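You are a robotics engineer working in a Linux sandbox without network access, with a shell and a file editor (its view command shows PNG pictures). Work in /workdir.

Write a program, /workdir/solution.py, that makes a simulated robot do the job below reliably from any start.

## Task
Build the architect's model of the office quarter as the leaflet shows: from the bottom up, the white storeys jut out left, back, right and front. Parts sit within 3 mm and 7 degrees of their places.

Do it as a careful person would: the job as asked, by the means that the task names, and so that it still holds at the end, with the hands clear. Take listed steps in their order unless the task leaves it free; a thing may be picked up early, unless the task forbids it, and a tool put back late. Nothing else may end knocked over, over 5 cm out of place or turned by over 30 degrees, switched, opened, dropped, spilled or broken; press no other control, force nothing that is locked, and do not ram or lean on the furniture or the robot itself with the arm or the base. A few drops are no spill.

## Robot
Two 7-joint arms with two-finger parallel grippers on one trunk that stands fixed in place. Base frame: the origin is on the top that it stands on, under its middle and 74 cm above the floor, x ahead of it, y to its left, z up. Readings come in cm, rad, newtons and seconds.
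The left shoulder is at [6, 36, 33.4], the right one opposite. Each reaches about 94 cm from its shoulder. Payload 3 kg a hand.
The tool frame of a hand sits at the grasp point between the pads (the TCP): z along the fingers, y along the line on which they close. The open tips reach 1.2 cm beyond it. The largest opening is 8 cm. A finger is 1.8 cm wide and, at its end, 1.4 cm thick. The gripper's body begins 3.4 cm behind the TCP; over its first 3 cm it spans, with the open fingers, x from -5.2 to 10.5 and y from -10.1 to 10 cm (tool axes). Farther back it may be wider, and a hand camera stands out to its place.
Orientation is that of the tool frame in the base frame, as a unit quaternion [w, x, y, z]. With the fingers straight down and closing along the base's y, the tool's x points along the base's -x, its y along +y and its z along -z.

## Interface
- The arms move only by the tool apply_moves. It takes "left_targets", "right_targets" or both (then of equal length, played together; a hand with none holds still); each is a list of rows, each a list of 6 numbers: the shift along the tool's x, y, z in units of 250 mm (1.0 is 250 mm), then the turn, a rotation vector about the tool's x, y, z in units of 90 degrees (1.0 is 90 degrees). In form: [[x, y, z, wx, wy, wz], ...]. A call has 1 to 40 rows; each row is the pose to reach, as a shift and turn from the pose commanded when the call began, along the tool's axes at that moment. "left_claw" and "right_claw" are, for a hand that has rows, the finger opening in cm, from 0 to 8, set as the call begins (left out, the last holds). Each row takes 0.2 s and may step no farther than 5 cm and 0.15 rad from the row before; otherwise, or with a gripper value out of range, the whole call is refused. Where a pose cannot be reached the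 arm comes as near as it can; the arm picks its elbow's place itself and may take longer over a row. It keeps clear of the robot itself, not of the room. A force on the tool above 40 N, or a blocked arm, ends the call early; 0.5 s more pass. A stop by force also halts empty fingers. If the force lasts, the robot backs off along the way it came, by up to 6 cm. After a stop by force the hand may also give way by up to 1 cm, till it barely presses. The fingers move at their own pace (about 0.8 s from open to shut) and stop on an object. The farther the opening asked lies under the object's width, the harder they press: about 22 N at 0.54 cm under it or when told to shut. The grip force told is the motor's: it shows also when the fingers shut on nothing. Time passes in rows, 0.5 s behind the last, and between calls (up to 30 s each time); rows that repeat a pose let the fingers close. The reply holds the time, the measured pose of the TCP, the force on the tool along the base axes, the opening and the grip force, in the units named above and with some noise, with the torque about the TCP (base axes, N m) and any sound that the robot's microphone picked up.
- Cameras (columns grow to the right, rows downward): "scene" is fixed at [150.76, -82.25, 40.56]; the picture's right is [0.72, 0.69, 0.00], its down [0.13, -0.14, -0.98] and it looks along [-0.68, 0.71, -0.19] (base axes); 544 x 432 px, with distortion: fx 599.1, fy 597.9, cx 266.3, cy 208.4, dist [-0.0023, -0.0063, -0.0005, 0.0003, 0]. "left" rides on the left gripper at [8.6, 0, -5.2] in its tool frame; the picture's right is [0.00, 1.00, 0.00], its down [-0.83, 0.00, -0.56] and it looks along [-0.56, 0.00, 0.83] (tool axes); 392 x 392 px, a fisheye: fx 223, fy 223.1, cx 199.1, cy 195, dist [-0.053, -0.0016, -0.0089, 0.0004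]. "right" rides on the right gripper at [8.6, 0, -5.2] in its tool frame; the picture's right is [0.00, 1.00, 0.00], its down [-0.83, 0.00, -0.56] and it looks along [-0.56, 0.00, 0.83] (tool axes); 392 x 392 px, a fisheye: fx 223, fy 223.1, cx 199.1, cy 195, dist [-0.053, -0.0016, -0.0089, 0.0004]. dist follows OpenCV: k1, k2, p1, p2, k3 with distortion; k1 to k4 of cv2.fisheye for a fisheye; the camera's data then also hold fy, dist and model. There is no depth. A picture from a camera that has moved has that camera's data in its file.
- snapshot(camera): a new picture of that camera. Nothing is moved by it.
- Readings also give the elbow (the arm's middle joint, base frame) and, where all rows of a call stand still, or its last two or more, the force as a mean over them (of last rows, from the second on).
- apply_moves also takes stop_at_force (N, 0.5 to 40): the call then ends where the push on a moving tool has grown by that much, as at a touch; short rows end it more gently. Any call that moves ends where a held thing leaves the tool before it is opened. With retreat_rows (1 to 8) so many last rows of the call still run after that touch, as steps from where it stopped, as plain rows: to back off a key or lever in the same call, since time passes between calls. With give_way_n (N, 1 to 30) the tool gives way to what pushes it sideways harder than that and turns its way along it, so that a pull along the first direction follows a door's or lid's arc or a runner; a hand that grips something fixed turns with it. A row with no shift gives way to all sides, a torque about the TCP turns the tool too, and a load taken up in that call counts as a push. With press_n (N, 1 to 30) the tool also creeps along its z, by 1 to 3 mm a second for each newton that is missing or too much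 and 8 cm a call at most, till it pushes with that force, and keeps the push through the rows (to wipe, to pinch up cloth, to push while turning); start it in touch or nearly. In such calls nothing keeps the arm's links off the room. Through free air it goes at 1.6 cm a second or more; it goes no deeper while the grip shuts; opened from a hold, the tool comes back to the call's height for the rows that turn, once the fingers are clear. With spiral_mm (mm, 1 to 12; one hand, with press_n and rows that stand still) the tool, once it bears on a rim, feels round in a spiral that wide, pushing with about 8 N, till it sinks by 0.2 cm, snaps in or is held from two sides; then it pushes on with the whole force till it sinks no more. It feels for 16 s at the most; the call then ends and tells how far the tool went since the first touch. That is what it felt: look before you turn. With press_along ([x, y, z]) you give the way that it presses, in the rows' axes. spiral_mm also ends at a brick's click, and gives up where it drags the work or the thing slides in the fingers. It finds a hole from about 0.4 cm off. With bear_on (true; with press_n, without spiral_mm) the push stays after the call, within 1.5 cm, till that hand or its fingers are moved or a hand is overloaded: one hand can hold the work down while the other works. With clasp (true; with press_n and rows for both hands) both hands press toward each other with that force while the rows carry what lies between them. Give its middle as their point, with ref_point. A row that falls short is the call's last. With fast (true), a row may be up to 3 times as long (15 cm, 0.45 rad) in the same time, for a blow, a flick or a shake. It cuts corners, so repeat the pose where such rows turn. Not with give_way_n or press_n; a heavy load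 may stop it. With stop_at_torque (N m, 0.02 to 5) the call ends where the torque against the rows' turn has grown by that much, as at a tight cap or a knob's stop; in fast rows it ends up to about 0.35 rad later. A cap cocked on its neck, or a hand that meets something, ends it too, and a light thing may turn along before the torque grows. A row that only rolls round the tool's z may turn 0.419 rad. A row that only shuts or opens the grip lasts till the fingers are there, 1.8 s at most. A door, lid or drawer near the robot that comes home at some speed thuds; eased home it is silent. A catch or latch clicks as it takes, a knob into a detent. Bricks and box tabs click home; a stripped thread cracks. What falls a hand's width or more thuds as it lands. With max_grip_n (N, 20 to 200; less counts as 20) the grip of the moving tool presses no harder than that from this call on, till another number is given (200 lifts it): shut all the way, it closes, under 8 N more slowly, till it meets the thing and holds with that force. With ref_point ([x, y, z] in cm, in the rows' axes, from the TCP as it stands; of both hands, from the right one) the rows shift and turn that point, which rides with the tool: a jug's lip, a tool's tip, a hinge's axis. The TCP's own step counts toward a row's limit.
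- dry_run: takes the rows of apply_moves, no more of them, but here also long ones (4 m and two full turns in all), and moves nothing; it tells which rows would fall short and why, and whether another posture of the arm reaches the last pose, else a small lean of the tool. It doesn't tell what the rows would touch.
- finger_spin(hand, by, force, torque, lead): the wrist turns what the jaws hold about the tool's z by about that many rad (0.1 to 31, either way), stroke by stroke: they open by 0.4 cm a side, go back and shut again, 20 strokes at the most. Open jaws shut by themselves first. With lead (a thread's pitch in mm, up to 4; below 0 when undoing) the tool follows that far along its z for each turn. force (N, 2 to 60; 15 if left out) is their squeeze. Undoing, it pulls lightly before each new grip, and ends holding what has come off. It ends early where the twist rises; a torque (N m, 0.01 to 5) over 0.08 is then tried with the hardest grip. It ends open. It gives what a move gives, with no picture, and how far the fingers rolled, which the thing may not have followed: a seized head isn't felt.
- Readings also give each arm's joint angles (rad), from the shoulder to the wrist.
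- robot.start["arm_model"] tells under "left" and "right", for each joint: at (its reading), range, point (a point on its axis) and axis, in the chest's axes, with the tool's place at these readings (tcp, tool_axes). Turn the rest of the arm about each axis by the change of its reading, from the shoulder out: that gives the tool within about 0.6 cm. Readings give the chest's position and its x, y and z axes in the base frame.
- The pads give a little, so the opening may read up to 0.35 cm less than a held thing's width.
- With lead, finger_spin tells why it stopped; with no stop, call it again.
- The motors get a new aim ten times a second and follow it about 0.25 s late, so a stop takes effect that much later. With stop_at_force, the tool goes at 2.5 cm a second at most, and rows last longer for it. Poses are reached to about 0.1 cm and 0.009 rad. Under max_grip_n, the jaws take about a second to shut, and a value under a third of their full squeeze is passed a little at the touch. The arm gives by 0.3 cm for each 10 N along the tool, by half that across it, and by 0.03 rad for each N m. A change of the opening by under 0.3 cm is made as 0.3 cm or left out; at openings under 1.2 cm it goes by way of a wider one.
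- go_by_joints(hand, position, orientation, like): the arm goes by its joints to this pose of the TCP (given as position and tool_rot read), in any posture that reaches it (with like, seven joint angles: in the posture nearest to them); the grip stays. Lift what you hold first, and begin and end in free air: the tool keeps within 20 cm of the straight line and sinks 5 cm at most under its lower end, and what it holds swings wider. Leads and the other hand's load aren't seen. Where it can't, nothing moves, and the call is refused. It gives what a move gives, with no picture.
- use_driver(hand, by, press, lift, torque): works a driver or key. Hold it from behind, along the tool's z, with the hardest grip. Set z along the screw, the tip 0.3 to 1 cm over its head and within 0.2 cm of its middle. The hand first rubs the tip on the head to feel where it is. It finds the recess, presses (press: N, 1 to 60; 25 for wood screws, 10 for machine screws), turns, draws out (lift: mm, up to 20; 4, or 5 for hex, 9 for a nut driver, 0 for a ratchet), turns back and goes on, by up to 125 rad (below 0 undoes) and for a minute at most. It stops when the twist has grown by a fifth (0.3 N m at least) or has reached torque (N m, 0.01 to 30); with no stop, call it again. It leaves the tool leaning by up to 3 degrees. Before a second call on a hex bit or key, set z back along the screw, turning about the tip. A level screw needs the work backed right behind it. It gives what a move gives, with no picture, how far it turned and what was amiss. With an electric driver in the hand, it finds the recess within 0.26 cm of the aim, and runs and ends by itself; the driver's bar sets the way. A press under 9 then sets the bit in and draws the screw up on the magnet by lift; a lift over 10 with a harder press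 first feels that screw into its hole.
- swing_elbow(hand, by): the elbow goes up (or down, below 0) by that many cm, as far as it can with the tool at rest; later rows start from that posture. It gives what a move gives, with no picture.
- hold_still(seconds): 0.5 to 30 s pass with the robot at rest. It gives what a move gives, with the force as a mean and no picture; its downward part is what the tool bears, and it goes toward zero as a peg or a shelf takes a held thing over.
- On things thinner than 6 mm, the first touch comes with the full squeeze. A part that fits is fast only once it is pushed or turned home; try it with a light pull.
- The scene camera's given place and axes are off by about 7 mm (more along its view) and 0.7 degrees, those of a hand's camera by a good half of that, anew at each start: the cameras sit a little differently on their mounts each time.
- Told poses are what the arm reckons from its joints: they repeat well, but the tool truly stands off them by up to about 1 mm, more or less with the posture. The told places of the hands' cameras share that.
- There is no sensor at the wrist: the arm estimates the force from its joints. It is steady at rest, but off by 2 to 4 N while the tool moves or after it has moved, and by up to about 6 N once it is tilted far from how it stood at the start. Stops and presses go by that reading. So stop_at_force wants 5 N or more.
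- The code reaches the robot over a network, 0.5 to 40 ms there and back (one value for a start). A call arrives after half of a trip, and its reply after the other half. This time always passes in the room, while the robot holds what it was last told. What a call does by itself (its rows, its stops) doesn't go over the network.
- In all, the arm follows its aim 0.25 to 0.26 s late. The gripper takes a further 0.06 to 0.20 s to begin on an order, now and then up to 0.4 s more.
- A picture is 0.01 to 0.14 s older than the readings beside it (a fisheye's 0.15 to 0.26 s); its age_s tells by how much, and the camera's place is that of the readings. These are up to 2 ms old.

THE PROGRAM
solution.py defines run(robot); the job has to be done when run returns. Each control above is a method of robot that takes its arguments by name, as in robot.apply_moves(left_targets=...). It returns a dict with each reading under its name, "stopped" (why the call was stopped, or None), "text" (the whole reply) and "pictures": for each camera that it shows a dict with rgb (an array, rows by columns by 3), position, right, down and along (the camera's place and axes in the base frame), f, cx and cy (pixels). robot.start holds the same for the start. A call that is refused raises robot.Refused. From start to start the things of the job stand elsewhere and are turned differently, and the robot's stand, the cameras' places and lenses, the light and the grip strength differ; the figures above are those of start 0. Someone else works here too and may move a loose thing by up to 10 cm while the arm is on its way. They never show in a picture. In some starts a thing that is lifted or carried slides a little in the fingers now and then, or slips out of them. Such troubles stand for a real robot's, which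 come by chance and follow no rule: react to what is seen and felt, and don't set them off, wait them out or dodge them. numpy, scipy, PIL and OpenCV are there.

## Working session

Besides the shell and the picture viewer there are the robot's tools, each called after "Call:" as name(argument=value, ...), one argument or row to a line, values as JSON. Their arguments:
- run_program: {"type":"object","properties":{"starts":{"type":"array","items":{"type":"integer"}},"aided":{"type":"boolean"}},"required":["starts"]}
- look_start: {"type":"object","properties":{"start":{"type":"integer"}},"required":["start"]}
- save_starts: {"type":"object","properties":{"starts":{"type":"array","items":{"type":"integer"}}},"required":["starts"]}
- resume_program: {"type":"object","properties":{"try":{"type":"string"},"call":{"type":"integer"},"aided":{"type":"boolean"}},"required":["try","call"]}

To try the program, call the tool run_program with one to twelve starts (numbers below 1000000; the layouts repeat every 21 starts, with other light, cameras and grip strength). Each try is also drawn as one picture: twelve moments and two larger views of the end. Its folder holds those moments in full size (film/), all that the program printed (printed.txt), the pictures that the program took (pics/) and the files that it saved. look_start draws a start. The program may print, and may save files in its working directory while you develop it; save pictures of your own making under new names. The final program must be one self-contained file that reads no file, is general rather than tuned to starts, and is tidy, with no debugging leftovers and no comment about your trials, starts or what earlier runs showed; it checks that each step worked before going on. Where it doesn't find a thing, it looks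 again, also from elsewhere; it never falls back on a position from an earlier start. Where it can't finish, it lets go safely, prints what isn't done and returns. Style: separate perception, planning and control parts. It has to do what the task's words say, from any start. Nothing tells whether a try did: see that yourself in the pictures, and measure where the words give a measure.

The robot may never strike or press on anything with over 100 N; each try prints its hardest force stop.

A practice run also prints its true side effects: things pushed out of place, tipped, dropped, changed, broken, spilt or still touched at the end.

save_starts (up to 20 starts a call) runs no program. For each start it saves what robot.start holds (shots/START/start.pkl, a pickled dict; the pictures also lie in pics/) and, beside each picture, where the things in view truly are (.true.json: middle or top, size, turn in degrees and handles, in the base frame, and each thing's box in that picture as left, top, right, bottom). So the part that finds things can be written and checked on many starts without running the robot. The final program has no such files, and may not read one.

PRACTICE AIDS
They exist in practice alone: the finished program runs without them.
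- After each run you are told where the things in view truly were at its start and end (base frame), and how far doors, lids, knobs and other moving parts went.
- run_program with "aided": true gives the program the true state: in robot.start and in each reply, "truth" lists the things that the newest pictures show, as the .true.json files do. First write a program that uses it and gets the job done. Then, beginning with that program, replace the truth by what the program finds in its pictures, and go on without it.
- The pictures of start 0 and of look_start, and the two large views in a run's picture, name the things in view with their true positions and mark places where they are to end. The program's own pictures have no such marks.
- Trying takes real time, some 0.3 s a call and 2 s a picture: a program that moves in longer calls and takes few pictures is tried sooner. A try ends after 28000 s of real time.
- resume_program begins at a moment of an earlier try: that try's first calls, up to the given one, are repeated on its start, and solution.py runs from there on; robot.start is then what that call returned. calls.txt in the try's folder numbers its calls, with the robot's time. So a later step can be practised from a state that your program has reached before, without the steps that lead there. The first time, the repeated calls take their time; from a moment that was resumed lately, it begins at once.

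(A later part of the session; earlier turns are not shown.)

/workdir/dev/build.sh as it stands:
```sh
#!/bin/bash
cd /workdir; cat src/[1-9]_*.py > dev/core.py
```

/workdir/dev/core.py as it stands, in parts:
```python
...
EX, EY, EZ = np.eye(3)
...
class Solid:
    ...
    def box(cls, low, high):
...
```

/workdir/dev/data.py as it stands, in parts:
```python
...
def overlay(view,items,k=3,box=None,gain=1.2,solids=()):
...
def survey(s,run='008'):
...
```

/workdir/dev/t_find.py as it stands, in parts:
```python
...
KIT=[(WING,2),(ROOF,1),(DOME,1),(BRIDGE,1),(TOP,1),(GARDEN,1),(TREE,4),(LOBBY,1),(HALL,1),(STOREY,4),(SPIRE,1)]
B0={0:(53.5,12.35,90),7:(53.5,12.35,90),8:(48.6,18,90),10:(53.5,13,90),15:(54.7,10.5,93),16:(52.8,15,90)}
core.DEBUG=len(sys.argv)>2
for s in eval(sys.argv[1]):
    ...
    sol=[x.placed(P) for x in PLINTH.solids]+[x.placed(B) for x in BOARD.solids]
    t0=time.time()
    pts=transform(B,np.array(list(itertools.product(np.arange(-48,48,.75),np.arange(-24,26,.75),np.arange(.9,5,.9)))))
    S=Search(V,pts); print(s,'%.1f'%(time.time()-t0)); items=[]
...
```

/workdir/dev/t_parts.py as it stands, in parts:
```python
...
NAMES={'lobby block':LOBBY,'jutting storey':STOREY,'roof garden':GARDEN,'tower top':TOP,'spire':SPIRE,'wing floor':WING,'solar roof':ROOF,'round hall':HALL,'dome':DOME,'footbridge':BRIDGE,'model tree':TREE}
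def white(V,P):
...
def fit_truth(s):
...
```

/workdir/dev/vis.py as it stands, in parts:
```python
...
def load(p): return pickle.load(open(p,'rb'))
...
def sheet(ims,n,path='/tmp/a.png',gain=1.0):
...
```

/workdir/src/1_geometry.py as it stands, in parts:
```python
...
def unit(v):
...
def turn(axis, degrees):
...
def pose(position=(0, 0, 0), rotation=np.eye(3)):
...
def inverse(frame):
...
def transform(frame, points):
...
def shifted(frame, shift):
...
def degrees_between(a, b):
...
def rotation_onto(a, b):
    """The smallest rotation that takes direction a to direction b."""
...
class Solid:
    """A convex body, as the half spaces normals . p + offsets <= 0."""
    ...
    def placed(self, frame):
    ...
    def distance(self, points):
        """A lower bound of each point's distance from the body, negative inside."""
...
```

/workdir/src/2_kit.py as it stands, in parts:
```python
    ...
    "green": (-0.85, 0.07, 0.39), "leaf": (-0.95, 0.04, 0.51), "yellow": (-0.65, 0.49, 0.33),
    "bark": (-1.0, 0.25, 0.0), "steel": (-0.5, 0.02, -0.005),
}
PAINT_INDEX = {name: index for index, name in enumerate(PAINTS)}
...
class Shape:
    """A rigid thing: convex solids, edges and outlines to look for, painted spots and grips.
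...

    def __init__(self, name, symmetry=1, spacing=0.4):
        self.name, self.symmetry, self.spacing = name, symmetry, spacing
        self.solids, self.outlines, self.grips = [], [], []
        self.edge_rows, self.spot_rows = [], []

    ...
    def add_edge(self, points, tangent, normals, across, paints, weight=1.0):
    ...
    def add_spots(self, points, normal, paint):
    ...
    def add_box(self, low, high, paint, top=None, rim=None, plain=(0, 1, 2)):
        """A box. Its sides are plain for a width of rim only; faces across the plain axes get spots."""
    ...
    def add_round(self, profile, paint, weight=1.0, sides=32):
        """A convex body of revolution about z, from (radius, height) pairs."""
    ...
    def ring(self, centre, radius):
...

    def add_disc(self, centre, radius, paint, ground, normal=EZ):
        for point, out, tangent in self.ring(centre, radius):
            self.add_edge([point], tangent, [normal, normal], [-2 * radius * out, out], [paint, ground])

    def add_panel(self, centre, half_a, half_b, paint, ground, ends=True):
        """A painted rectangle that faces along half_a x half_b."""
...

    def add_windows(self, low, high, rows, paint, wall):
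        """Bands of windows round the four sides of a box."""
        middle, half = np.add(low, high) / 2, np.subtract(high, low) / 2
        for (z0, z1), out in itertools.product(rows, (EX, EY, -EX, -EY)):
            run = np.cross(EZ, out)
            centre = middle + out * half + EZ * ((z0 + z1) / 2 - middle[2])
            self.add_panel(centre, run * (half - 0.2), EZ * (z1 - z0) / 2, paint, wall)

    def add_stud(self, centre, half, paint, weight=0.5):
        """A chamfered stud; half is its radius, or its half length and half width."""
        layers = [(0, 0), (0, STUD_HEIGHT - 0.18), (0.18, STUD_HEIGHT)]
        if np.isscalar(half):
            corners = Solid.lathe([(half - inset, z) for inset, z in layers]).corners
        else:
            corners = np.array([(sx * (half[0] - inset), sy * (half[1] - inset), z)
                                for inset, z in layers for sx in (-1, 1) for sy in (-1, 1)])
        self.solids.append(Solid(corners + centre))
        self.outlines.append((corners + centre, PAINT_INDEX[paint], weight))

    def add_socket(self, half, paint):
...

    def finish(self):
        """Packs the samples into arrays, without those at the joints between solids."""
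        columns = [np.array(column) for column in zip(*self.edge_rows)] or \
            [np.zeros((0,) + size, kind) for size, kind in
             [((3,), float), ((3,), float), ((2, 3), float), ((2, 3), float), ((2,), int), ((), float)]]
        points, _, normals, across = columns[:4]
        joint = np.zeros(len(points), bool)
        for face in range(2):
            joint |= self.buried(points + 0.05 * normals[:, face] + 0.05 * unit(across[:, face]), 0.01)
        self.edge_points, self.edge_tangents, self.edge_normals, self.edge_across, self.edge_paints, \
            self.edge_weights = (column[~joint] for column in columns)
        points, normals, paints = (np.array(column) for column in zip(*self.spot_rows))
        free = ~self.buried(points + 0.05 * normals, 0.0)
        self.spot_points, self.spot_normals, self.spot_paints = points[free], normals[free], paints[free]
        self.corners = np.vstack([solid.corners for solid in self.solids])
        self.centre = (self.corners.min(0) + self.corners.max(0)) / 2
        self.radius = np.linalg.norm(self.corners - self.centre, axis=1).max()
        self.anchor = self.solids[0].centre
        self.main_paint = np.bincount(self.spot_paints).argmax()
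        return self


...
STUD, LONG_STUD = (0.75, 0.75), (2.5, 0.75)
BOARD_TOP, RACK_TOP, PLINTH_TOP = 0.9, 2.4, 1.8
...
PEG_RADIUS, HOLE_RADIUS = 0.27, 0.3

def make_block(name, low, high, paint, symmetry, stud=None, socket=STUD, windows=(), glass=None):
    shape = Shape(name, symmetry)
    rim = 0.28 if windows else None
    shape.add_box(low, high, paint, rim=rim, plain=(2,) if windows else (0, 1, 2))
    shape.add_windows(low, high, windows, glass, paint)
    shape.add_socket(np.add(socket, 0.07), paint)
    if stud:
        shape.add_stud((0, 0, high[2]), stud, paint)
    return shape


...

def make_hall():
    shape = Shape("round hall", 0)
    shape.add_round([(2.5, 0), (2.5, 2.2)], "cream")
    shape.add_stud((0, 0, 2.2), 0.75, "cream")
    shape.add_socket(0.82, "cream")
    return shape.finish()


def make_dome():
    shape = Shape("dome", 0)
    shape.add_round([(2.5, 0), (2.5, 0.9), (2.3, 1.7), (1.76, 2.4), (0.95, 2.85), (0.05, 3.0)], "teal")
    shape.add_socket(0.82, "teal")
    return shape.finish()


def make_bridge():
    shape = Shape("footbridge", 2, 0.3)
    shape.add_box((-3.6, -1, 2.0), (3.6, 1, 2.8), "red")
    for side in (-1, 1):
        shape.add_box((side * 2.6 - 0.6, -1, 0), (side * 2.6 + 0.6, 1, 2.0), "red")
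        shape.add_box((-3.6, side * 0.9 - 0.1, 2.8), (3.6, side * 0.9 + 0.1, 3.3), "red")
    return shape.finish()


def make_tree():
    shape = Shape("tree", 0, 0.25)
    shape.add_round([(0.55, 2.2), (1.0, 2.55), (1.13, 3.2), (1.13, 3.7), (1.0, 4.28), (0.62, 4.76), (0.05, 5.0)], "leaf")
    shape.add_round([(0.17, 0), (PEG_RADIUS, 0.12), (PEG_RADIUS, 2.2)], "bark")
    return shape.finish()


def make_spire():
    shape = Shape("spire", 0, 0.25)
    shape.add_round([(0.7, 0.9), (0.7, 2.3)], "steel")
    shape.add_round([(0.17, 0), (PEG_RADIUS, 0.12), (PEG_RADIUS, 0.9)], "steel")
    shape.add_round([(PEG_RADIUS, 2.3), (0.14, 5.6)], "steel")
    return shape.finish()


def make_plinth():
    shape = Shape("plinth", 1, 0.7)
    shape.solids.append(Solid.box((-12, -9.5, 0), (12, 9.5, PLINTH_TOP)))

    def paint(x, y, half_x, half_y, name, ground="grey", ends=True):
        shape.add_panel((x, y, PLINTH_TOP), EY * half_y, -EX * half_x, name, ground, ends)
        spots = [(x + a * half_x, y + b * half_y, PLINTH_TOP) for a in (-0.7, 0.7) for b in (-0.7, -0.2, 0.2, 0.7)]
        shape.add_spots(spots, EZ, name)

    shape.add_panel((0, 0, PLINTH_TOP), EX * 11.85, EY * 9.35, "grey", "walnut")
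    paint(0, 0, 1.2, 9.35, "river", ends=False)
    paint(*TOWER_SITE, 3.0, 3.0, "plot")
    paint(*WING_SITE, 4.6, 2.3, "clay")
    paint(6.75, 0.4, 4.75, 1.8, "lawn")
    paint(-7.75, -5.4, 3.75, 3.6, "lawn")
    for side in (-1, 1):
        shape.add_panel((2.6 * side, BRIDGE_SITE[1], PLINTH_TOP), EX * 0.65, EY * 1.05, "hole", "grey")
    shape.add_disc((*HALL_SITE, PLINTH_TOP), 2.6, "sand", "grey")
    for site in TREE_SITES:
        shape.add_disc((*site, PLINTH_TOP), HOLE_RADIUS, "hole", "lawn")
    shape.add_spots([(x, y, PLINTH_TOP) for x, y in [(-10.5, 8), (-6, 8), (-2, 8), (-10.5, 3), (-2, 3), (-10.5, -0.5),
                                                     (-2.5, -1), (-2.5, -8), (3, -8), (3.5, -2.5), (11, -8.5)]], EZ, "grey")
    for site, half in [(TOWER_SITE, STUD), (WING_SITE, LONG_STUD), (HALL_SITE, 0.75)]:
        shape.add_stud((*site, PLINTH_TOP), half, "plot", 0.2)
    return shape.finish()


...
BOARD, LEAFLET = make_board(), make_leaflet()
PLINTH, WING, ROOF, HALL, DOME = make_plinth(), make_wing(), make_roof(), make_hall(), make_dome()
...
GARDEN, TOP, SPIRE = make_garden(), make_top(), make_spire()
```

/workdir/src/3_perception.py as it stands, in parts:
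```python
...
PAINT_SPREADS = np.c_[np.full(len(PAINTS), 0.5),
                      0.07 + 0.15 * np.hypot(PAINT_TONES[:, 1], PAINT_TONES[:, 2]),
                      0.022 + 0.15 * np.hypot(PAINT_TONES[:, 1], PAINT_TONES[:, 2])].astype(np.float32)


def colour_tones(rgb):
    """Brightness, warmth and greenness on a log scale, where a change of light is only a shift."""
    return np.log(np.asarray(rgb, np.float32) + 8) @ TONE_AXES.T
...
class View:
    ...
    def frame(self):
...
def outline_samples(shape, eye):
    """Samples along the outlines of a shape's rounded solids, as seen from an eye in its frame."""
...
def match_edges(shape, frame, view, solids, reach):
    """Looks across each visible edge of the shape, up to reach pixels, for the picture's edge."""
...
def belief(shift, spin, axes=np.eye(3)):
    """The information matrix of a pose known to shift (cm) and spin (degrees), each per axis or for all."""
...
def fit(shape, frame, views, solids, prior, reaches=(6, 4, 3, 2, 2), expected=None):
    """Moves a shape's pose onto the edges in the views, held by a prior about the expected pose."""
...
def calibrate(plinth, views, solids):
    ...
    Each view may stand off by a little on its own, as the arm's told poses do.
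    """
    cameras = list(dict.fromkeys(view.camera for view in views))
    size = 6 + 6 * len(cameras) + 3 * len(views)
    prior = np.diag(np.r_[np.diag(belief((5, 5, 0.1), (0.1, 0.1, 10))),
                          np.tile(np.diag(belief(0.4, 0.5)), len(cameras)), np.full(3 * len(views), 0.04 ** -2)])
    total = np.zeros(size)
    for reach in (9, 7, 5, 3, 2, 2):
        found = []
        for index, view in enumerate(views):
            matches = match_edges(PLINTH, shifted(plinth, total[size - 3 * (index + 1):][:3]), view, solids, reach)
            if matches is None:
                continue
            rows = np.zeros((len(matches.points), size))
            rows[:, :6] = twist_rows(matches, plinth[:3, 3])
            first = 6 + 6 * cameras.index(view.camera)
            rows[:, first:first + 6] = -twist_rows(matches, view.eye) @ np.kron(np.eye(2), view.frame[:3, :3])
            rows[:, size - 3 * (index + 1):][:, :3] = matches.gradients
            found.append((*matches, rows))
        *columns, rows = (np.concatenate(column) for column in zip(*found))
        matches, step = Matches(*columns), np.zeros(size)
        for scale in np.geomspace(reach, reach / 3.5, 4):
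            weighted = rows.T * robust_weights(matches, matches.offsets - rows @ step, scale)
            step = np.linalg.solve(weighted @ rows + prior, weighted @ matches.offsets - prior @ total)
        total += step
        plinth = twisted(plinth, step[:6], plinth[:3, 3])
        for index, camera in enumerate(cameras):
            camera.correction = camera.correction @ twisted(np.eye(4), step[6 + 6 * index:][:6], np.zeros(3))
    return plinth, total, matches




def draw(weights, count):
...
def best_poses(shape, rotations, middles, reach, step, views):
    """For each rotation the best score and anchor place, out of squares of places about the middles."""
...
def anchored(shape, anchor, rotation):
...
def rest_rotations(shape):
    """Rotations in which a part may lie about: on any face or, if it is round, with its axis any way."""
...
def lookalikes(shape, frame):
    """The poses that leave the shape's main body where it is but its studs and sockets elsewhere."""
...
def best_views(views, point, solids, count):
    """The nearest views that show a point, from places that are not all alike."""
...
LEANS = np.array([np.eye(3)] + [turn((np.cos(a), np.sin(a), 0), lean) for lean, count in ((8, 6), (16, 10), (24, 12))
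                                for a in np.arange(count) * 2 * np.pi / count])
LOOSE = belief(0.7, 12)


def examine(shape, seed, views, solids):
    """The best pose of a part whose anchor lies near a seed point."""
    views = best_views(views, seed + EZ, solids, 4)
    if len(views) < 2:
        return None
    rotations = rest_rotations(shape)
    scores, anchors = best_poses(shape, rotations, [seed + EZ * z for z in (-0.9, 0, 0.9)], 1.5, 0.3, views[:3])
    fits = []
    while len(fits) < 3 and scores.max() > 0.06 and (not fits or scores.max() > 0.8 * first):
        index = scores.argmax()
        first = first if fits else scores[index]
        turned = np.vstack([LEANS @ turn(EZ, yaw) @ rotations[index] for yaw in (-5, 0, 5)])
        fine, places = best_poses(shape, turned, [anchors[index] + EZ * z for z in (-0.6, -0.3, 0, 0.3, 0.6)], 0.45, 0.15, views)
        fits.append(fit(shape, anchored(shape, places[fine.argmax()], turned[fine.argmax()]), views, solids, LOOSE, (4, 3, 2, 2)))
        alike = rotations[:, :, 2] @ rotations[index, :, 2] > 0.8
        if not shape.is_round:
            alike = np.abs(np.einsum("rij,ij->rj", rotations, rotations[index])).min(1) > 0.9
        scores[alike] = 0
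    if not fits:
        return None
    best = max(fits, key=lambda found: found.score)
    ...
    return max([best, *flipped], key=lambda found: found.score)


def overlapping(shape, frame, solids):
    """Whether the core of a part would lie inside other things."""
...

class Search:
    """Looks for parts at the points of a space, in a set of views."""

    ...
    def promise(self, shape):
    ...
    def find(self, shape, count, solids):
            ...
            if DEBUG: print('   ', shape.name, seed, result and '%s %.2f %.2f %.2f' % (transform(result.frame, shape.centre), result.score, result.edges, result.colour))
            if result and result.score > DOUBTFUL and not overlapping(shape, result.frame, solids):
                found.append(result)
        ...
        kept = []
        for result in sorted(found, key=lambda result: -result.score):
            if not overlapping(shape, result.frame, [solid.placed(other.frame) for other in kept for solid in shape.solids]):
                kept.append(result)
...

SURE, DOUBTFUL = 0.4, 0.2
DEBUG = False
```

View /tmp/a.png

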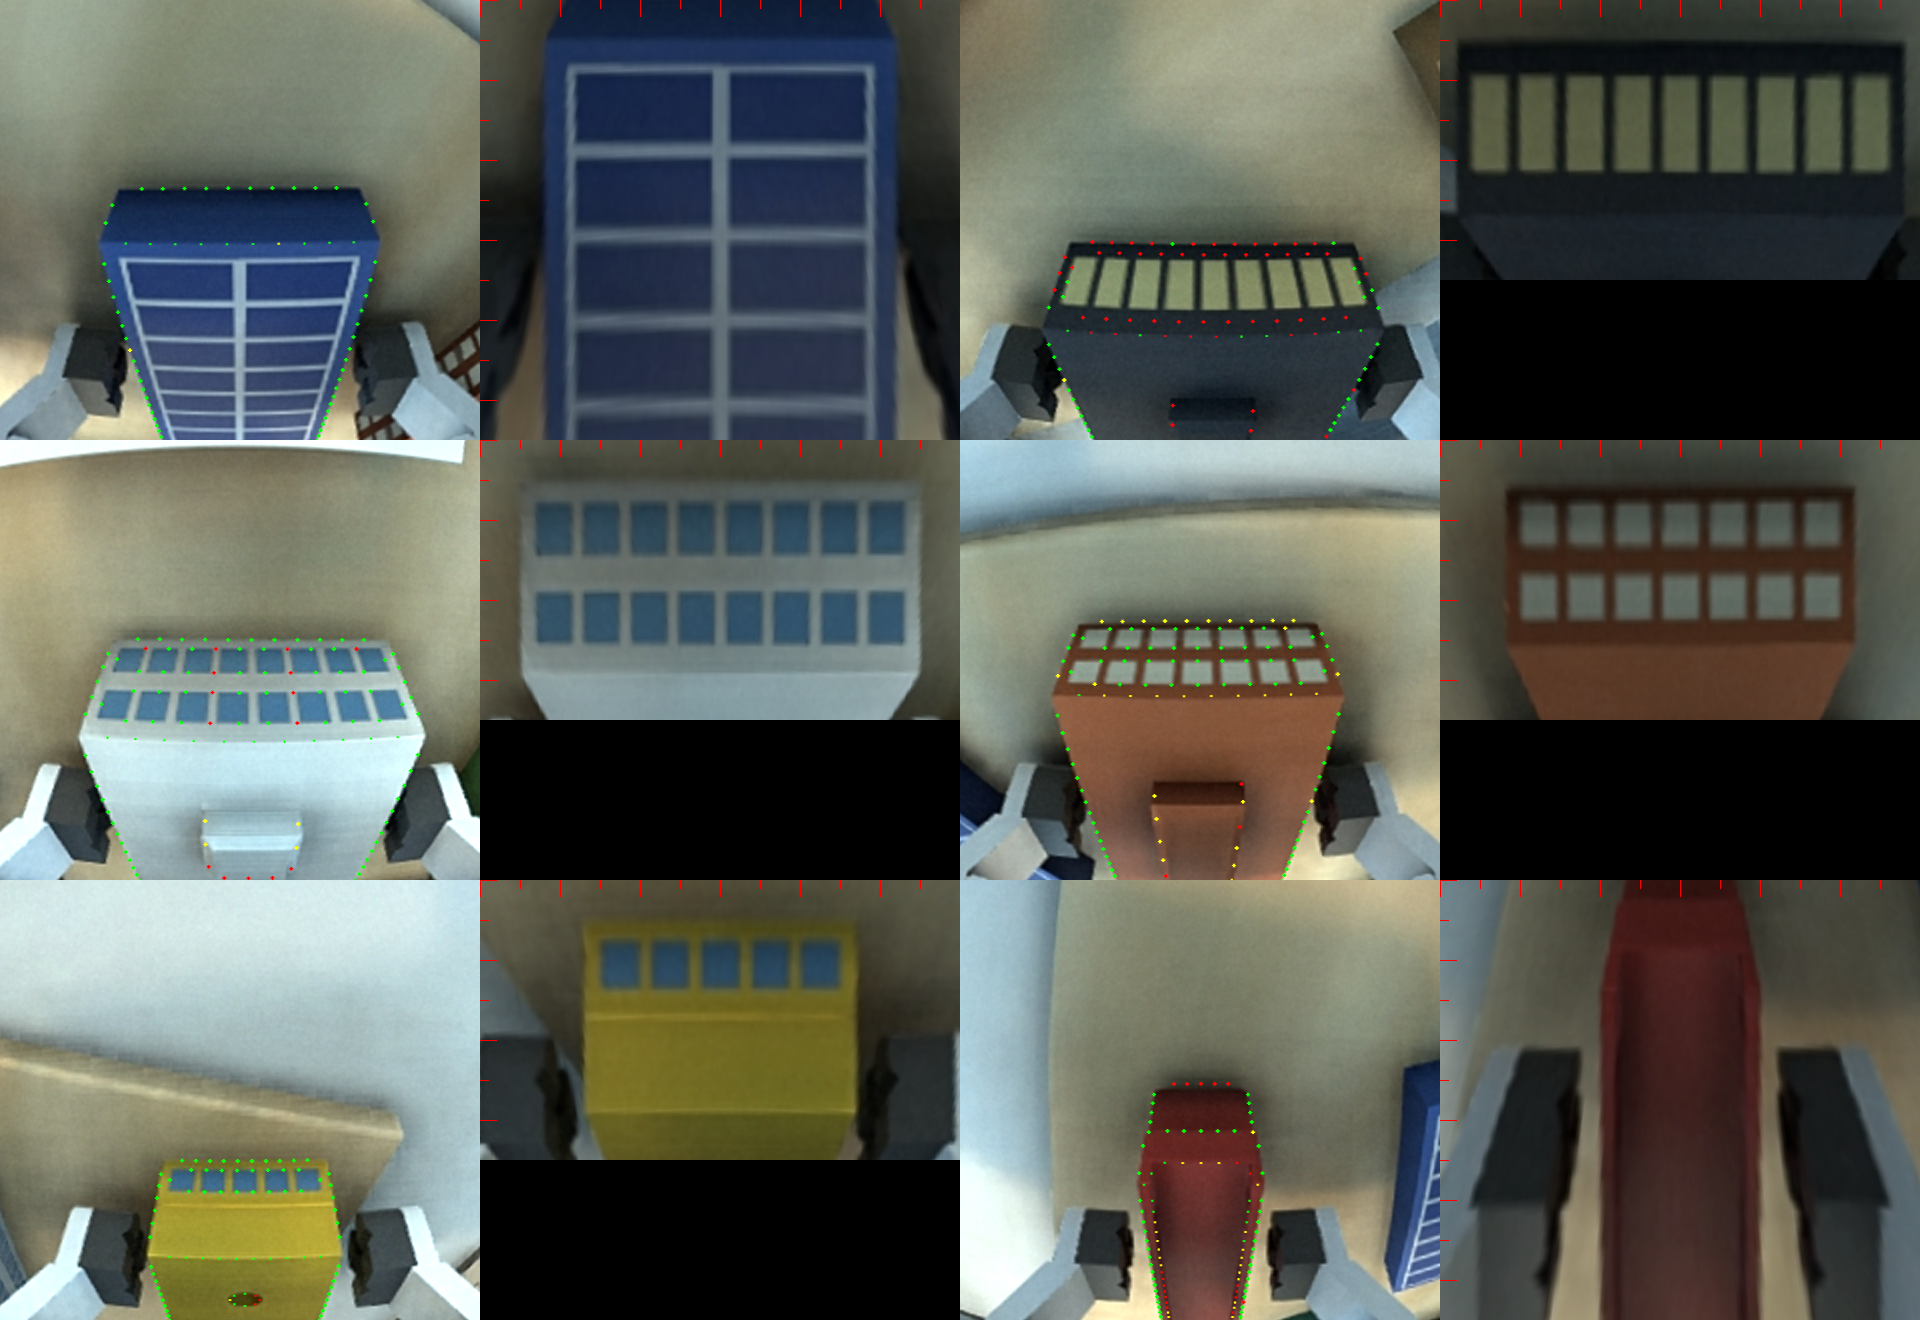

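```bash
cd /workdir; python - <<'E'
s=open('src/2_kit.py').read()
a=s.index('    def add_windows'); b=s.index('    def add_stud')
s=s[:a]+'''    def add_windows(self, half, height, rows, paint, wall):
        """Rows of windows round the four sides of a box, up to a height."""
        pitch = (height - 0.16) / rows
        for row, out in itertools.product(range(rows), (EX, EY, -EX, -EY)):
            centre = out * (*half, 0) + EZ * (0.08 + (row + 0.475) * pitch)
            self.add_panel(centre, np.cross(EZ, out) * (half[0] - 0.19, half[1] - 0.19, 0), EZ * 0.285 * pitch, paint, wall)

'''+s[b:]
a=s.index('def make_block'); b=s.index('def make_hall')
s=s[:a]+'''def make_block(name, size, paint, symmetry, stud=STUD, socket=STUD, windows=None, jut=0.0):
    """A block with its socket at the origin; it juts out along x by so much more than the other way."""
    shape = Shape(name, symmetry)
    half = np.array(size[:2]) / 2
    low, high = (jut / 2 - half[0], -half[1], 0), (jut / 2 + half[0], half[1], size[2])
    shape.add_box(low, high, paint, rim=0.28 if windows else None, plain=(2,) if windows else (0, 1, 2))
    if windows:
        shape.add_windows((jut / 2, 0, 0), half, size[2], *windows, paint)
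    shape.add_socket(np.add(socket, 0.07), paint)
    if stud:
        shape.add_stud((0, 0, size[2]), stud, paint)
    return shape


def make_storey():
    return make_block("storey", (7.6, 5, 2.4), "white", 1, windows=(2, "glass"), jut=2.6).finish()


def make_lobby():
    return make_block("lobby block", (5.6, 5.6, 2.2), "slate", 4, windows=(1, "lit")).finish()


def make_garden():
    return make_block("roof garden", (5, 5, 1.6), "green", 4).finish()


def make_top():
    shape = make_block("tower top", (3.4, 3.4, 2.4), "yellow", 4, stud=None)
    shape.add_windows((0, 0, 0), (1.7, 1.7), 1.2, 1, "glass", "yellow")
    shape.add_disc((0, 0, 2.4), HOLE_RADIUS, "hole", "yellow")
    return shape.finish()


def make_wing():
    return make_block("wing floor", (9, 4.4, 2), "orange", 2, LONG_STUD, LONG_STUD, (2, "pane")).finish()


def make_roof():
    shape = make_block("solar roof", (9, 4.4, 1.5), "navy", 2, None, LONG_STUD)
    shape.add_panel((0, 0, 1.5), EX * 4.2, EY * 1.9, "grid", "navy")
    return shape.finish()


'''+s[b:]
s=s.replace('def add_windows(self, half, height','def add_windows(self, middle, half, height').replace('centre = out * (*half, 0) + EZ','centre = middle + out * (*half, 0) + EZ')
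s=s.replace('"bark": (-1.0, 0.25, 0.0),','"grid": (-0.4, -0.18, -0.03), "bark": (-1.0, 0.25, 0.0),')
s=s.replace('''        shape.add_box((side * 2.6 - 0.6, -1, 0), (side * 2.6 + 0.6, 1, 2.0), "red")
''','''        shape.add_box((side * 2.6 - 0.6, -1, 0.15), (side * 2.6 + 0.6, 1, 2.0), "red")
        shape.solids.append(Solid.box((side * 2.6 - 0.45, -0.85, 0), (side * 2.6 + 0.45, 0.85, 0.15)))
''')
open('src/2_kit.py','w').write(s)
E
dev/build.sh; cd dev; cat > t_m.py <<'E'
from data import *
from t_parts import NAMES,white,fit_truth
def outline_report(shape,obs,step=.3):
    R=[]
    for fr,v,sol in obs:
        m=match_edges(shape,fr,v,sol,3)
        if m is None: continue
        eye=transform(inverse(fr),v.eye); loc=transform(inverse(fr),m.points); g=m.gradients@fr[:3,:3]
        for k,(pts,tan,acr,pa,w) in enumerate(outline_samples(shape,eye)):
            for p,a in zip(pts,acr):
                d=np.linalg.norm(loc-p,axis=1); i=d.argmin()
                if d[i]<1e-4 and m.clarity[i]>.25: n=-unit(a[0]); R.append((k,p[2],np.hypot(*p[:2]),n[2],m.offsets[i]/(g[i]@n),m.clarity[i]))
    R=np.array(R)
    for k in np.unique(R[:,0]):
      for z in np.unique(np.round(R[:,1]/step)):
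        for lo,hi in((-1,-.4),(-.4,.4),(.4,1)):
          r=R[(R[:,0]==k)&(np.round(R[:,1]/step)==z)&(R[:,3]>lo)&(R[:,3]<=hi)]
          if len(r)>12: print('  solid %d z %.2f r %.2f nz %.2f n %d off %.3f cl %.2f'%(k,*r[:,1:4].mean(0),len(r),np.median(r[:,4]),r[:,5].mean()))
if __name__=='__main__':
  OBS={};ims=[]
  for s in (0,7,8,10,15,16):
    V,P,out=fit_truth(s)
    for sh,f,r,vs,sol in out:
        if sh.is_round: OBS.setdefault(sh,[]).extend((r.frame,v,sol) for v in vs)
        if sh is SPIRE: ims+=[overlay(v,[(sh,r.frame)],k=5,box=(transform(r.frame,sh.centre),30),solids=sol) for v in vs[:5]]
  for sh,obs in OBS.items(): print(sh.name); outline_report(sh,obs,.4)
  vis.sheet(ims,5)
E
python t_m.py
```

```text
spire
  solid 0 z 0.90 r 0.70 nz -0.59 n 54 off -0.050 cl 0.51
  solid 0 z 0.91 r 0.70 nz -0.19 n 41 off -0.048 cl 0.50
  solid 0 z 1.21 r 0.70 nz 0.00 n 20 off -0.051 cl 0.62
  solid 0 z 1.58 r 0.70 nz 0.00 n 23 off -0.032 cl 0.66
  solid 0 z 1.97 r 0.70 nz 0.00 n 29 off -0.024 cl 0.63
  solid 0 z 2.29 r 0.70 nz 0.21 n 56 off -0.020 cl 0.58
  solid 0 z 2.30 r 0.70 nz 0.59 n 45 off 0.001 cl 0.57
  solid 1 z 0.08 r 0.24 nz -0.58 n 22 off -0.222 cl 0.45
  solid 2 z 2.46 r 0.26 nz 0.03 n 21 off 0.002 cl 0.61
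  solid 2 z 2.78 r 0.25 nz 0.04 n 26 off 0.003 cl 0.67
  solid 2 z 3.18 r 0.24 nz 0.04 n 28 off 0.012 cl 0.76
  solid 2 z 3.60 r 0.22 nz 0.04 n 27 off 0.000 cl 0.70
  solid 2 z 3.99 r 0.20 nz 0.04 n 25 off 0.012 cl 0.65
  solid 2 z 4.42 r 0.19 nz 0.04 n 24 off 0.035 cl 0.55
  solid 2 z 4.83 r 0.17 nz 0.04 n 19 off 0.035 cl 0.58
  solid 2 z 5.19 r 0.16 nz 0.04 n 19 off 0.040 cl 0.60
  solid 2 z 5.54 r 0.14 nz 0.15 n 17 off 0.003 cl 0.60
round hall
  solid 0 z 0.00 r 2.49 nz -0.60 n 291 off -0.023 cl 0.54
  solid 0 z 0.00 r 2.49 nz -0.19 n 290 off -0.080 cl 0.52
  solid 0 z 0.37 r 2.50 nz -0.00 n 52 off 0.024 cl 0.63
  solid 0 z 0.82 r 2.50 nz 0.00 n 48 off -0.019 cl 0.74
  solid 0 z 1.22 r 2.50 nz 0.00 n 45 off -0.106 cl 0.81
  solid 0 z 1.58 r 2.50 nz 0.00 n 31 off -0.106 cl 0.85
  solid 0 z 1.96 r 2.50 nz 0.00 n 50 off -0.023 cl 0.81
  solid 0 z 2.20 r 2.49 nz 0.21 n 272 off 0.006 cl 0.80
  solid 0 z 2.20 r 2.49 nz 0.62 n 318 off 0.022 cl 0.74
  solid 1 z 2.42 r 0.75 nz -0.01 n 45 off 0.040 cl 0.65
  solid 1 z 2.71 r 0.74 nz 0.20 n 84 off -0.094 cl 0.55
  solid 1 z 2.77 r 0.69 nz 0.63 n 60 off 0.008 cl 0.46
dome
  solid 0 z 0.00 r 2.49 nz -0.54 n 221 off -0.007 cl 0.67
  solid 0 z 0.00 r 2.49 nz -0.21 n 380 off 0.001 cl 0.68
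  solid 0 z 0.39 r 2.50 nz 0.00 n 43 off -0.004 cl 0.74
  solid 0 z 0.89 r 2.49 nz 0.11 n 261 off 0.004 cl 0.77
  solid 0 z 1.18 r 2.43 nz 0.24 n 39 off 0.044 cl 0.81
  solid 0 z 1.66 r 2.30 nz 0.30 n 144 off 0.038 cl 0.80
  solid 0 z 1.70 r 2.29 nz 0.51 n 202 off 0.070 cl 0.80
  solid 0 z 1.99 r 2.08 nz 0.61 n 16 off 0.093 cl 0.81
  solid 0 z 2.39 r 1.76 nz 0.68 n 81 off 0.091 cl 0.78
tree
  solid 0 z 2.51 r 0.95 nz -0.63 n 49 off -0.035 cl 0.74
  solid 0 z 2.55 r 1.00 nz -0.31 n 17 off 0.012 cl 0.80
  solid 0 z 3.19 r 1.12 nz -0.10 n 33 off 0.050 cl 0.85
  solid 0 z 3.65 r 1.13 nz 0.10 n 35 off 0.018 cl 0.88
  solid 0 z 4.28 r 1.00 nz 0.30 n 19 off 0.025 cl 0.86
  solid 0 z 4.30 r 0.98 nz 0.57 n 26 off 0.039 cl 0.86
  solid 0 z 4.74 r 0.63 nz 0.71 n 14 off 0.064 cl 0.82
  solid 1 z 0.08 r 0.23 nz -0.60 n 13 off -0.117 cl 0.49
  solid 1 z 0.41 r 0.27 nz 0.00 n 13 off 0.031 cl 0.51
```

View /tmp/a.png

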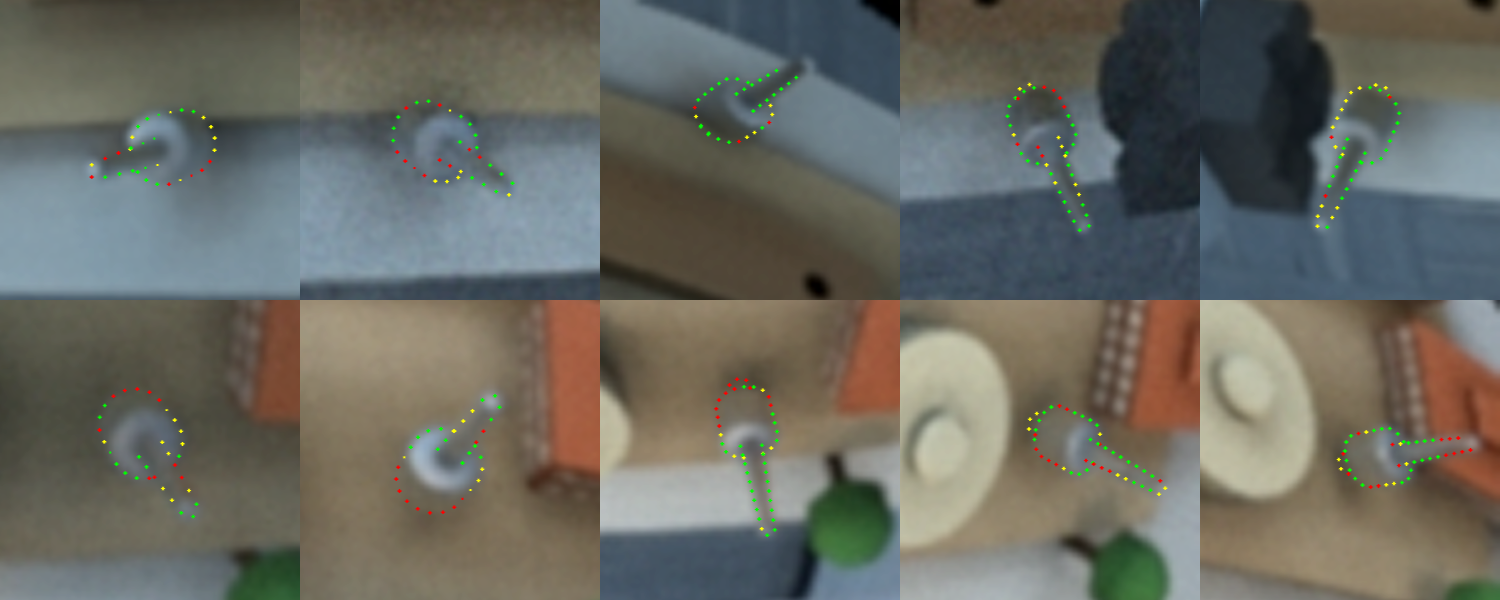

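```bash
cd /workdir; python - <<'E'
s=open('src/2_kit.py').read()
s=s.replace('''    def add_disc(self''','''    def add_rim(self, radius, height, top, side):
        """The sharp edge between a round body's top and its side."""
        for point, out, tangent in self.ring((0, 0, height), radius):
            self.add_edge([point], tangent, [EZ, out], [-0.6 * radius * out, -0.6 * EZ], [top, side], 0.7)

    def add_disc(self''')
s=s.replace('''    shape.add_stud((0, 0, 2.2), 0.75, "cream")
''','''    shape.add_rim(2.5, 2.2, "cream", "cream")
    shape.add_stud((0, 0, 2.2), 0.75, "cream")
''')
s=s.replace('[(2.5, 0), (2.5, 0.9), (2.3, 1.7), (1.76, 2.4), (0.95, 2.85), (0.05, 3.0)], "teal")','''[(2.5, 0), (2.5, 0.9), (2.45, 1.35), (2.28, 1.85), (1.94, 2.32), (1.44, 2.68), (0.78, 2.92),
                     (0.05, 3.0)], "teal")''')
s=s.replace('[(0.55, 2.2), (1.0, 2.55), (1.13, 3.2), (1.13, 3.7), (1.0, 4.28), (0.62, 4.76), (0.05, 5.0)]','[(0.5, 2.2), (1.0, 2.55), (1.15, 3.2), (1.15, 3.7), (1.02, 4.3), (0.65, 4.8), (0.05, 5.0)]')
a=s.index('def make_spire'); b=s.index('def make_plinth')
s=s[:a]+'''def make_spire():
    shape = Shape("spire", 0, 0.25, plug=0.9)
    shape.add_round([(0.7, 0.9), (0.7, 2.3)], "mirror")
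    shape.add_round([(0.17, 0), (PEG_RADIUS, 0.12), (PEG_RADIUS, 0.9)], "mirror")
    shape.add_round([(PEG_RADIUS, 2.3), (0.16, 5.6)], "mirror")
    shape.add_rim(0.7, 2.3, "steel", "mirror")
    shape.add_spots([point for point, _, _ in shape.ring((0, 0, 2.3), 0.48)], EZ, "steel")
    return shape.finish("steel")


'''+s[b:]
s=s.replace('''    def __init__(self, name, symmetry=1, spacing=0.4):
        self.name, self.symmetry, self.spacing = name, symmetry, spacing''','''    def __init__(self, name, symmetry=1, spacing=0.4, plug=0.0):
        self.name, self.symmetry, self.spacing, self.plug = name, symmetry, spacing, plug''')
s=s.replace('Shape("tree", 0, 0.25)','Shape("tree", 0, 0.25, plug=1.2)').replace('Shape("footbridge", 2, 0.3)','Shape("footbridge", 2, 0.3, plug=0.8)')
s=s.replace("def finish(self):","def finish(self, main_paint=None):").replace("self.main_paint = np.bincount(self.spot_paints).argmax()","self.main_paint = PAINT_INDEX.get(main_paint, np.bincount(self.spot_paints).argmax())\n        self.skin = np.vstack([self.corners, self.edge_points[::2]])")
s=s.replace('"steel": (-0.5, 0.02, -0.005),','"steel": (-0.4, 0.0, -0.01),\n    "mirror": (-0.5, 0.05, 0.005),')
open('src/2_kit.py','w').write(s)

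s=open('src/3_perception.py').read()
s=s.replace('''.astype(np.float32)


def colour_tones''','''.astype(np.float32)
PAINT_SPREADS[PAINT_INDEX["mirror"]] *= 1.6


def colour_tones''')
a=s.index('def examine'); b=s.index('class Search')
s=s[:a]+'''def clearance(points, solids):
    """Each point's distance from the table and the solids, negative inside of them."""
    middle = points.mean(0)
    reach = np.linalg.norm(points - middle, axis=1).max() + 2
    near = [solid for solid in solids if np.linalg.norm(solid.centre - middle) < solid.radius + reach]
    return np.min([points[:, 2]] + [solid.distance(points) for solid in near], axis=0)


def plausibility(shape, frame, solids):
    """Near 1 where a part rests on something, less where it would float or cut into things."""
    gaps = clearance(transform(frame, shape.skin), solids)
    plugged = (shape.skin[:, 2] < shape.plug + 0.3) & (shape.plug > 0) & (frame[2, 2] > 0.97)
    floating, cutting = max(gaps.min() - 0.1, 0), max(-gaps[~plugged].min() - 0.1, 0)
    return (0.5 + 0.5 * np.exp(-(floating / 0.4) ** 2)) * np.exp(-(cutting / 0.6) ** 2)


def settle(shape, frame, views, solids, reaches=(4, 3, 2, 2)):
    """Fits a loose part, both freely and as lying level on what is under it, and takes the likelier."""
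    def rated(result, bonus=1.0):
        return result._replace(score=result.score * plausibility(shape, result.frame, solids) * bonus)

    free = rated(fit(shape, frame, views, solids, belief(0.7, 12), reaches))
    axis = 2 if shape.is_round else np.abs(free.frame[2, :3]).argmax()
    up = free.frame[:3, axis] * np.sign(free.frame[2, axis])
    if degrees_between(up, EZ) > (30 if shape is DOME else 8):
        return free
    level = anchored(shape, transform(free.frame, shape.anchor), rotation_onto(up, EZ) @ free.frame[:3, :3])
    foot = transform(level, shape.skin)[:, 2].min()
    ground = min((0, BOARD_TOP, BOARD_TOP + PLINTH_TOP), key=lambda height: abs(height - foot))
    if abs(ground - foot) > 0.5:
        return free
    level = fit(shape, shifted(level, EZ * (ground - foot)), views, solids, belief((0.7, 0.7, 0.03), (0.1, 0.1, 12)), (3, 2))
    return max(free, rated(level, 1.04), key=lambda result: result.score)


def examine(shape, seed, views, solids):
    """The best pose of a part whose anchor lies near a seed point."""
    views = best_views(views, seed + EZ, solids, 5)
    if len(views) < 2:
        return None
    rotations = rest_rotations(shape)
    scores, anchors = best_poses(shape, rotations, [seed + EZ * z for z in (-0.9, 0, 0.9)], 1.5, 0.3, views[:3])
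    fits, least = [], max(0.06, 0.8 * scores.max())
    while len(fits) < 3 and scores.max() > least:
        index = scores.argmax()
        turned = np.vstack([LEANS @ turn(EZ, yaw) @ rotations[index] for yaw in (-5, 0, 5)])
        levels = [anchors[index] + EZ * z for z in (-0.6, -0.3, 0, 0.3, 0.6)]
        fine, places = best_poses(shape, turned, levels, 0.45, 0.15, views[:4])
        fits.append(settle(shape, anchored(shape, places[fine.argmax()], turned[fine.argmax()]), views, solids))
        if shape.is_round:
            scores[rotations[:, :, 2] @ rotations[index, :, 2] > 0.8] = 0
        else:
            scores[np.abs(np.einsum("rij,ij->rj", rotations, rotations[index])).min(1) > 0.9] = 0
    if not fits:
        return None
    best = max(fits, key=lambda result: result.score)
    flipped = [settle(shape, frame, views, solids, (2,)) for frame in lookalikes(shape, best.frame)]
    return max([best, *flipped], key=lambda result: result.score * (1.05 if result.frame[2, 2] > 0.8 else 1))


'''+s[b:]
s=s.replace("LOOSE = belief(0.7, 12)\n","")
s=s.replace(" and not overlapping(shape, result.frame, solids):",":")
s=s.replace("            if not overlapping(shape, result.frame, [solid.placed(other.frame) for other in kept for solid in shape.solids]):","            core = transform(result.frame, shape.anchor + 0.45 * (shape.solids[0].corners - shape.anchor))\n            if clearance(core, [shape.solids[0].placed(other.frame) for other in kept]).min() > 0:")
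open('src/3_perception.py','w').write(s)
E
dev/build.sh; cd dev; python - <<'E'
s=open('t_find.py').read()
s=s.replace("core.DEBUG=","L0={0:(33.78,20.9,94.6),7:(29.5,7.45,91.3),8:(29.9,6.5,88.6),10:(28.9,7.7,86.7),15:(30.1,8.1,93.4),16:(30.3,5.8,79.6)}\ncore.DEBUG=")
s=s.replace("    t0=time.time()\n    pts","    l=L0[s]; sol.append(Solid(np.r_[transform(pose((l[0],l[1],.68),turn(EZ,l[2])@turn(EX,-30)),LEAFLET.corners),transform(pose((l[0],l[1],.68),turn(EZ,l[2])@turn(EX,-30)),LEAFLET.corners)*[1,1,0]]))\n    t0=time.time()\n    pts")
s=s.replace("15:(54.7,10.5,93)","15:(54.0,10.5,93.5)")
open('t_find.py','w').write(s)
E
export OMP_NUM_THREADS=1 OPENBLAS_NUM_THREADS=1; (python t_find.py [0,7,8] > /tmp/o1 &  python t_find.py [10,15,16] > /tmp/o2; wait); cat /tmp/o1 /tmp/o2
```

```text
0 0.5
  wing floor   2.9s 2/2  | 0.49 t0 (0) d0.07 y-0 | 0.48 t0 (0) d0.08 y-0
  solar roof   1.4s 1/1  | 0.44 t180 (0) d0.11 y0
  dome         1.6s 1/1  | 0.61 t0 (0) d0.07 y-0
  footbridge   1.7s 1/1  | 0.49 t0 (0) d0.06 y0
  tower top    4.0s 1/1  | 0.33 t21 (21) d0.08 y4
  roof garden  1.3s 1/1  | 0.58 t0 (0) d0.06 y-0
  tree         3.9s 4/4  | 0.61 t0 (0) d0.07 y0 | 0.60 t0 | 0.49 t90 | 0.45 t88
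  lobby block  1.5s 1/1  | 0.54 t0 (0) d0.06 y-0
  round hall   1.6s 1/1  | 0.58 t0 (0) d0.07 y-0
  storey       3.8s 3/4  | 0.54 t3 (0) d0.10 y-0 | 0.53 t0 (0) d0.06 y-0 | 0.49 t3 (0) d0.06 y0
  spire        1.8s 1/1  | 0.51 t0 (0) d0.06 y-0
7 0.4
  wing floor   4.3s 2/2  | 0.48 t0 (0) d0.05 y-0 | 0.26 t0 (0) d1.53 y-0
  solar roof   1.4s 1/1  | 0.56 t175 (0) d0.15 y-0
  dome         1.5s 1/1  | 0.65 t14 (16) d0.12 y0
  footbridge   1.3s 1/1  | 0.51 t0 (0) d0.05 y0
  tower top    1.0s 1/1  | 0.43 t0 (0) d0.04 y0
  roof garden  1.2s 1/1  | 0.62 t0 (0) d0.04 y0
  tree         2.6s 4/4  | 0.62 t90 | 0.61 t89 | 0.60 t99 | 0.48 t100 (101) d0.11 y-0
  lobby block  1.6s 1/1  | 0.58 t0 (0) d0.03 y0
  round hall   1.6s 1/1  | 0.58 t16 (17) d0.13 y0
  storey       3.7s 4/4  | 0.58 t0 (0) d0.03 y0 | 0.57 t0 (0) d0.03 y0 | 0.52 t0 (0) d0.04 y0 | 0.50 t0 (0) d0.04 y0
  spire        3.1s 1/1  | 0.41 t115 (104) d44.19 y0
8 0.5
  wing floor   3.6s 2/2  | 0.47 t0 (0) d0.07 y-0 | 0.42 t0 (0) d0.10 y0
  solar roof   1.3s 1/1  | 0.44 t180 (0) d0.05 y-0
  dome         0.9s 1/1  | 0.66 t0 (0) d0.04 y-0
  footbridge   1.1s 1/1  | 0.57 t90 (90) d0.06 y-0
  tower top    2.2s 1/1  | 0.39 t0 (0) d0.08 y0
  roof garden  1.3s 1/1  | 0.56 t0 (0) d0.13 y0
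  tree         3.5s 4/4  | 0.53 t90 | 0.51 t91 | 0.50 t88 (90) d0.13 y0 | 0.44 t17
  lobby block  1.3s 1/1  | 0.50 t0 (0) d0.10 y-0
  round hall   1.6s 1/1  | 0.56 t0 (0) d0.04 y0
  storey       5.9s 3/4  | 0.56 t0 (0) d0.14 y-0 | 0.51 t0 (0) d0.07 y-0 | 0.36 t13 (0) d0.41 y-0
  spire        12.7s 1/1  | 0.40 t0 (0) d0.04 y-0
10 0.4
  wing floor   2.8s 2/2  | 0.51 t0 (0) d0.10 y0 | 0.51 t0 (0) d0.07 y-0
  solar roof   1.8s 1/1  | 0.55 t179 (0) d0.13 y-0
  dome         1.5s 1/1  | 0.74 t0 (0) d0.04 y0
  footbridge   1.5s 1/1  | 0.47 t0 (0) d0.05 y-1
  tower top    4.0s 1/1  | 0.37 t16 (16) d0.05 y2
  roof garden  1.4s 1/1  | 0.60 t0 (0) d0.10 y-0
  tree         3.0s 4/4  | 0.59 t89 | 0.56 t0 | 0.52 t88 (90) d0.10 y0 | 0.49 t113
  lobby block  1.4s 1/1  | 0.50 t0 (0) d0.10 y-0
  round hall   3.5s 1/1  | 0.53 t2 (0) d0.07 y0
  storey       5.7s 3/4  | 0.51 t0 (0) d0.11 y-0 | 0.48 t0 (0) d0.10 y-0 | 0.47 t0 (0) d0.08 y-0
  spire        1.1s 1/1  | 0.47 t68 (69) d0.08 y-0
15 0.4
  wing floor   2.7s 2/2  | 0.52 t0 (0) d0.09 y0 | 0.51 t0 (0) d0.07 y-0
  solar roof   1.5s 1/1  | 0.51 t179 (0) d0.12 y-0
  dome         1.4s 1/1  | 0.70 t0 (0) d0.14 y0
  footbridge   1.4s 1/1  | 0.49 t0 (0) d0.09 y0
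  tower top    1.2s 1/1  | 0.41 t0 (0) d0.02 y-1
  roof garden  1.5s 1/1  | 0.59 t0 (0) d0.07 y0
  tree         3.4s 4/4  | 0.60 t89 | 0.56 t4 | 0.53 t4 | 0.43 t86 (90) d0.11 y0
  lobby block  1.4s 1/1  | 0.56 t0 (0) d0.05 y0
  round hall   1.5s 1/1  | 0.59 t0 (0) d0.13 y0
  storey       3.8s 3/4  | 0.59 t0 (0) d0.04 y0 | 0.56 t0 (0) d0.07 y0 | 0.50 t0 (0) d0.07 y1
  spire        1.1s 1/1  | 0.46 t89 (90) d0.13 y0
16 0.4
  wing floor   2.4s 1/2  | 0.53 t0 (0) d0.09 y-0
  solar roof   1.4s 1/1  | 0.49 t178 (0) d0.16 y-0
  dome         1.5s 1/1  | 0.65 t0 (0) d0.13 y-0
  footbridge   1.4s 1/1  | 0.46 t0 (0) d0.17 y0
  tower top    2.9s 1/1  | 0.34 t5 (21) d0.10 y2
  roof garden  1.0s 1/1  | 0.53 t0 (0) d0.07 y-0
  tree         2.1s 4/4  | 0.57 t0 | 0.56 t0 | 0.52 t99 (101) d0.09 y-0 | 0.50 t88
  lobby block  1.0s 1/1  | 0.46 t18 (18) d0.07 y-0
  round hall   1.5s 1/1  | 0.58 t0 (0) d0.10 y-0
  storey       6.7s 4/4  | 0.52 t0 (0) d0.04 y-0 | 0.48 t0 (0) d0.07 y0 | 0.47 t2 (0) d0.06 y0 | 0.44 t3 (0) d0.08 y-0
  spire        1.4s 1/1  | 0.45 t70 (72) d0.21 y-0
```

```bash
cd /workdir; python - <<'E'
s=open('src/2_kit.py').read()
s=s.replace('''    shape = make_block("solar roof", (9, 4.4, 1.5), "navy", 2, None, LONG_STUD)
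    shape.add_panel((0, 0, 1.5), EX * 4.2, EY * 1.9, "grid", "navy")
    return shape.finish()
''','''    return make_block("solar roof", (9, 4.4, 1.5), "navy", 2, None, LONG_STUD).finish()
''').replace('"grid": (-0.4, -0.18, -0.03), ','')
open('src/2_kit.py','w').write(s)
s=open('src/3_perception.py').read()
a=s.index('        found = []\n        for _ in range(12'); b=s.index('SURE, DOUBTFUL')
s=s[:a]+'''        found = []
        for _ in range(12 + 6 * count):
            if not promise.any() or sum(result.score > SURE for result in found) >= count:
                break
            seed = points[promise.argmax()]
            promise[np.abs(points - seed).max(1) < 1.6] = 0
            result = examine(shape, seed, self.views, solids)
            if DEBUG: print('   ', shape.name, seed, result and '%s %.2f %.2f %.2f' % (transform(result.frame, shape.centre), result.score, result.edges, result.colour))
            if result is None or result.score < DOUBTFUL:
                continue
            rivals = [other for other in found if same_place(shape, result.frame, other.frame)]
            if all(result.score > other.score for other in rivals):
                found = [other for other in found if not any(other is rival for rival in rivals)] + [result]
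            if result.score > SURE:
                promise[shape.solids[0].distance(transform(inverse(result.frame), points)) < 1.0] = 0
        return sorted(found, key=lambda result: -result.score)[:count]


def same_place(shape, frame, other):
    """Whether two parts of a kind would cut into each other."""
    core = shape.anchor + 0.6 * (shape.solids[0].corners - shape.anchor)
    return shape.solids[0].distance(transform(inverse(other) @ frame, core)).min() < 0


'''+s[b:]
s=s.replace("SURE, DOUBTFUL = 0.4, 0.2","SURE, DOUBTFUL = 0.44, 0.22")
open('src/3_perception.py','w').write(s)
E
dev/build.sh; cd dev; cat > t_show.py <<'E'
from data import *
from t_parts import white,NAMES
ims=[]
for s,name in eval(sys.argv[1]):
    V,T,P,cams=survey(s); white(V,P)
    sh=[x for x in NAMES.values() if x.name==name][0]
    for n,f in pickle.load(open(f'/tmp/found{s}.pkl','rb')):
        if n==name:
            c=transform(f,sh.centre); vs=best_views(V,c+EZ,[],5)
            ims+=[overlay(v,[(sh,f)],k=5,box=(c,30)) for v in vs]
vis.sheet(ims,5)
E
python t_show.py "[(16,'tower top'),(0,'tower top'),(7,'spire'),(16,'spire')]"
```

```text
(no output)
```

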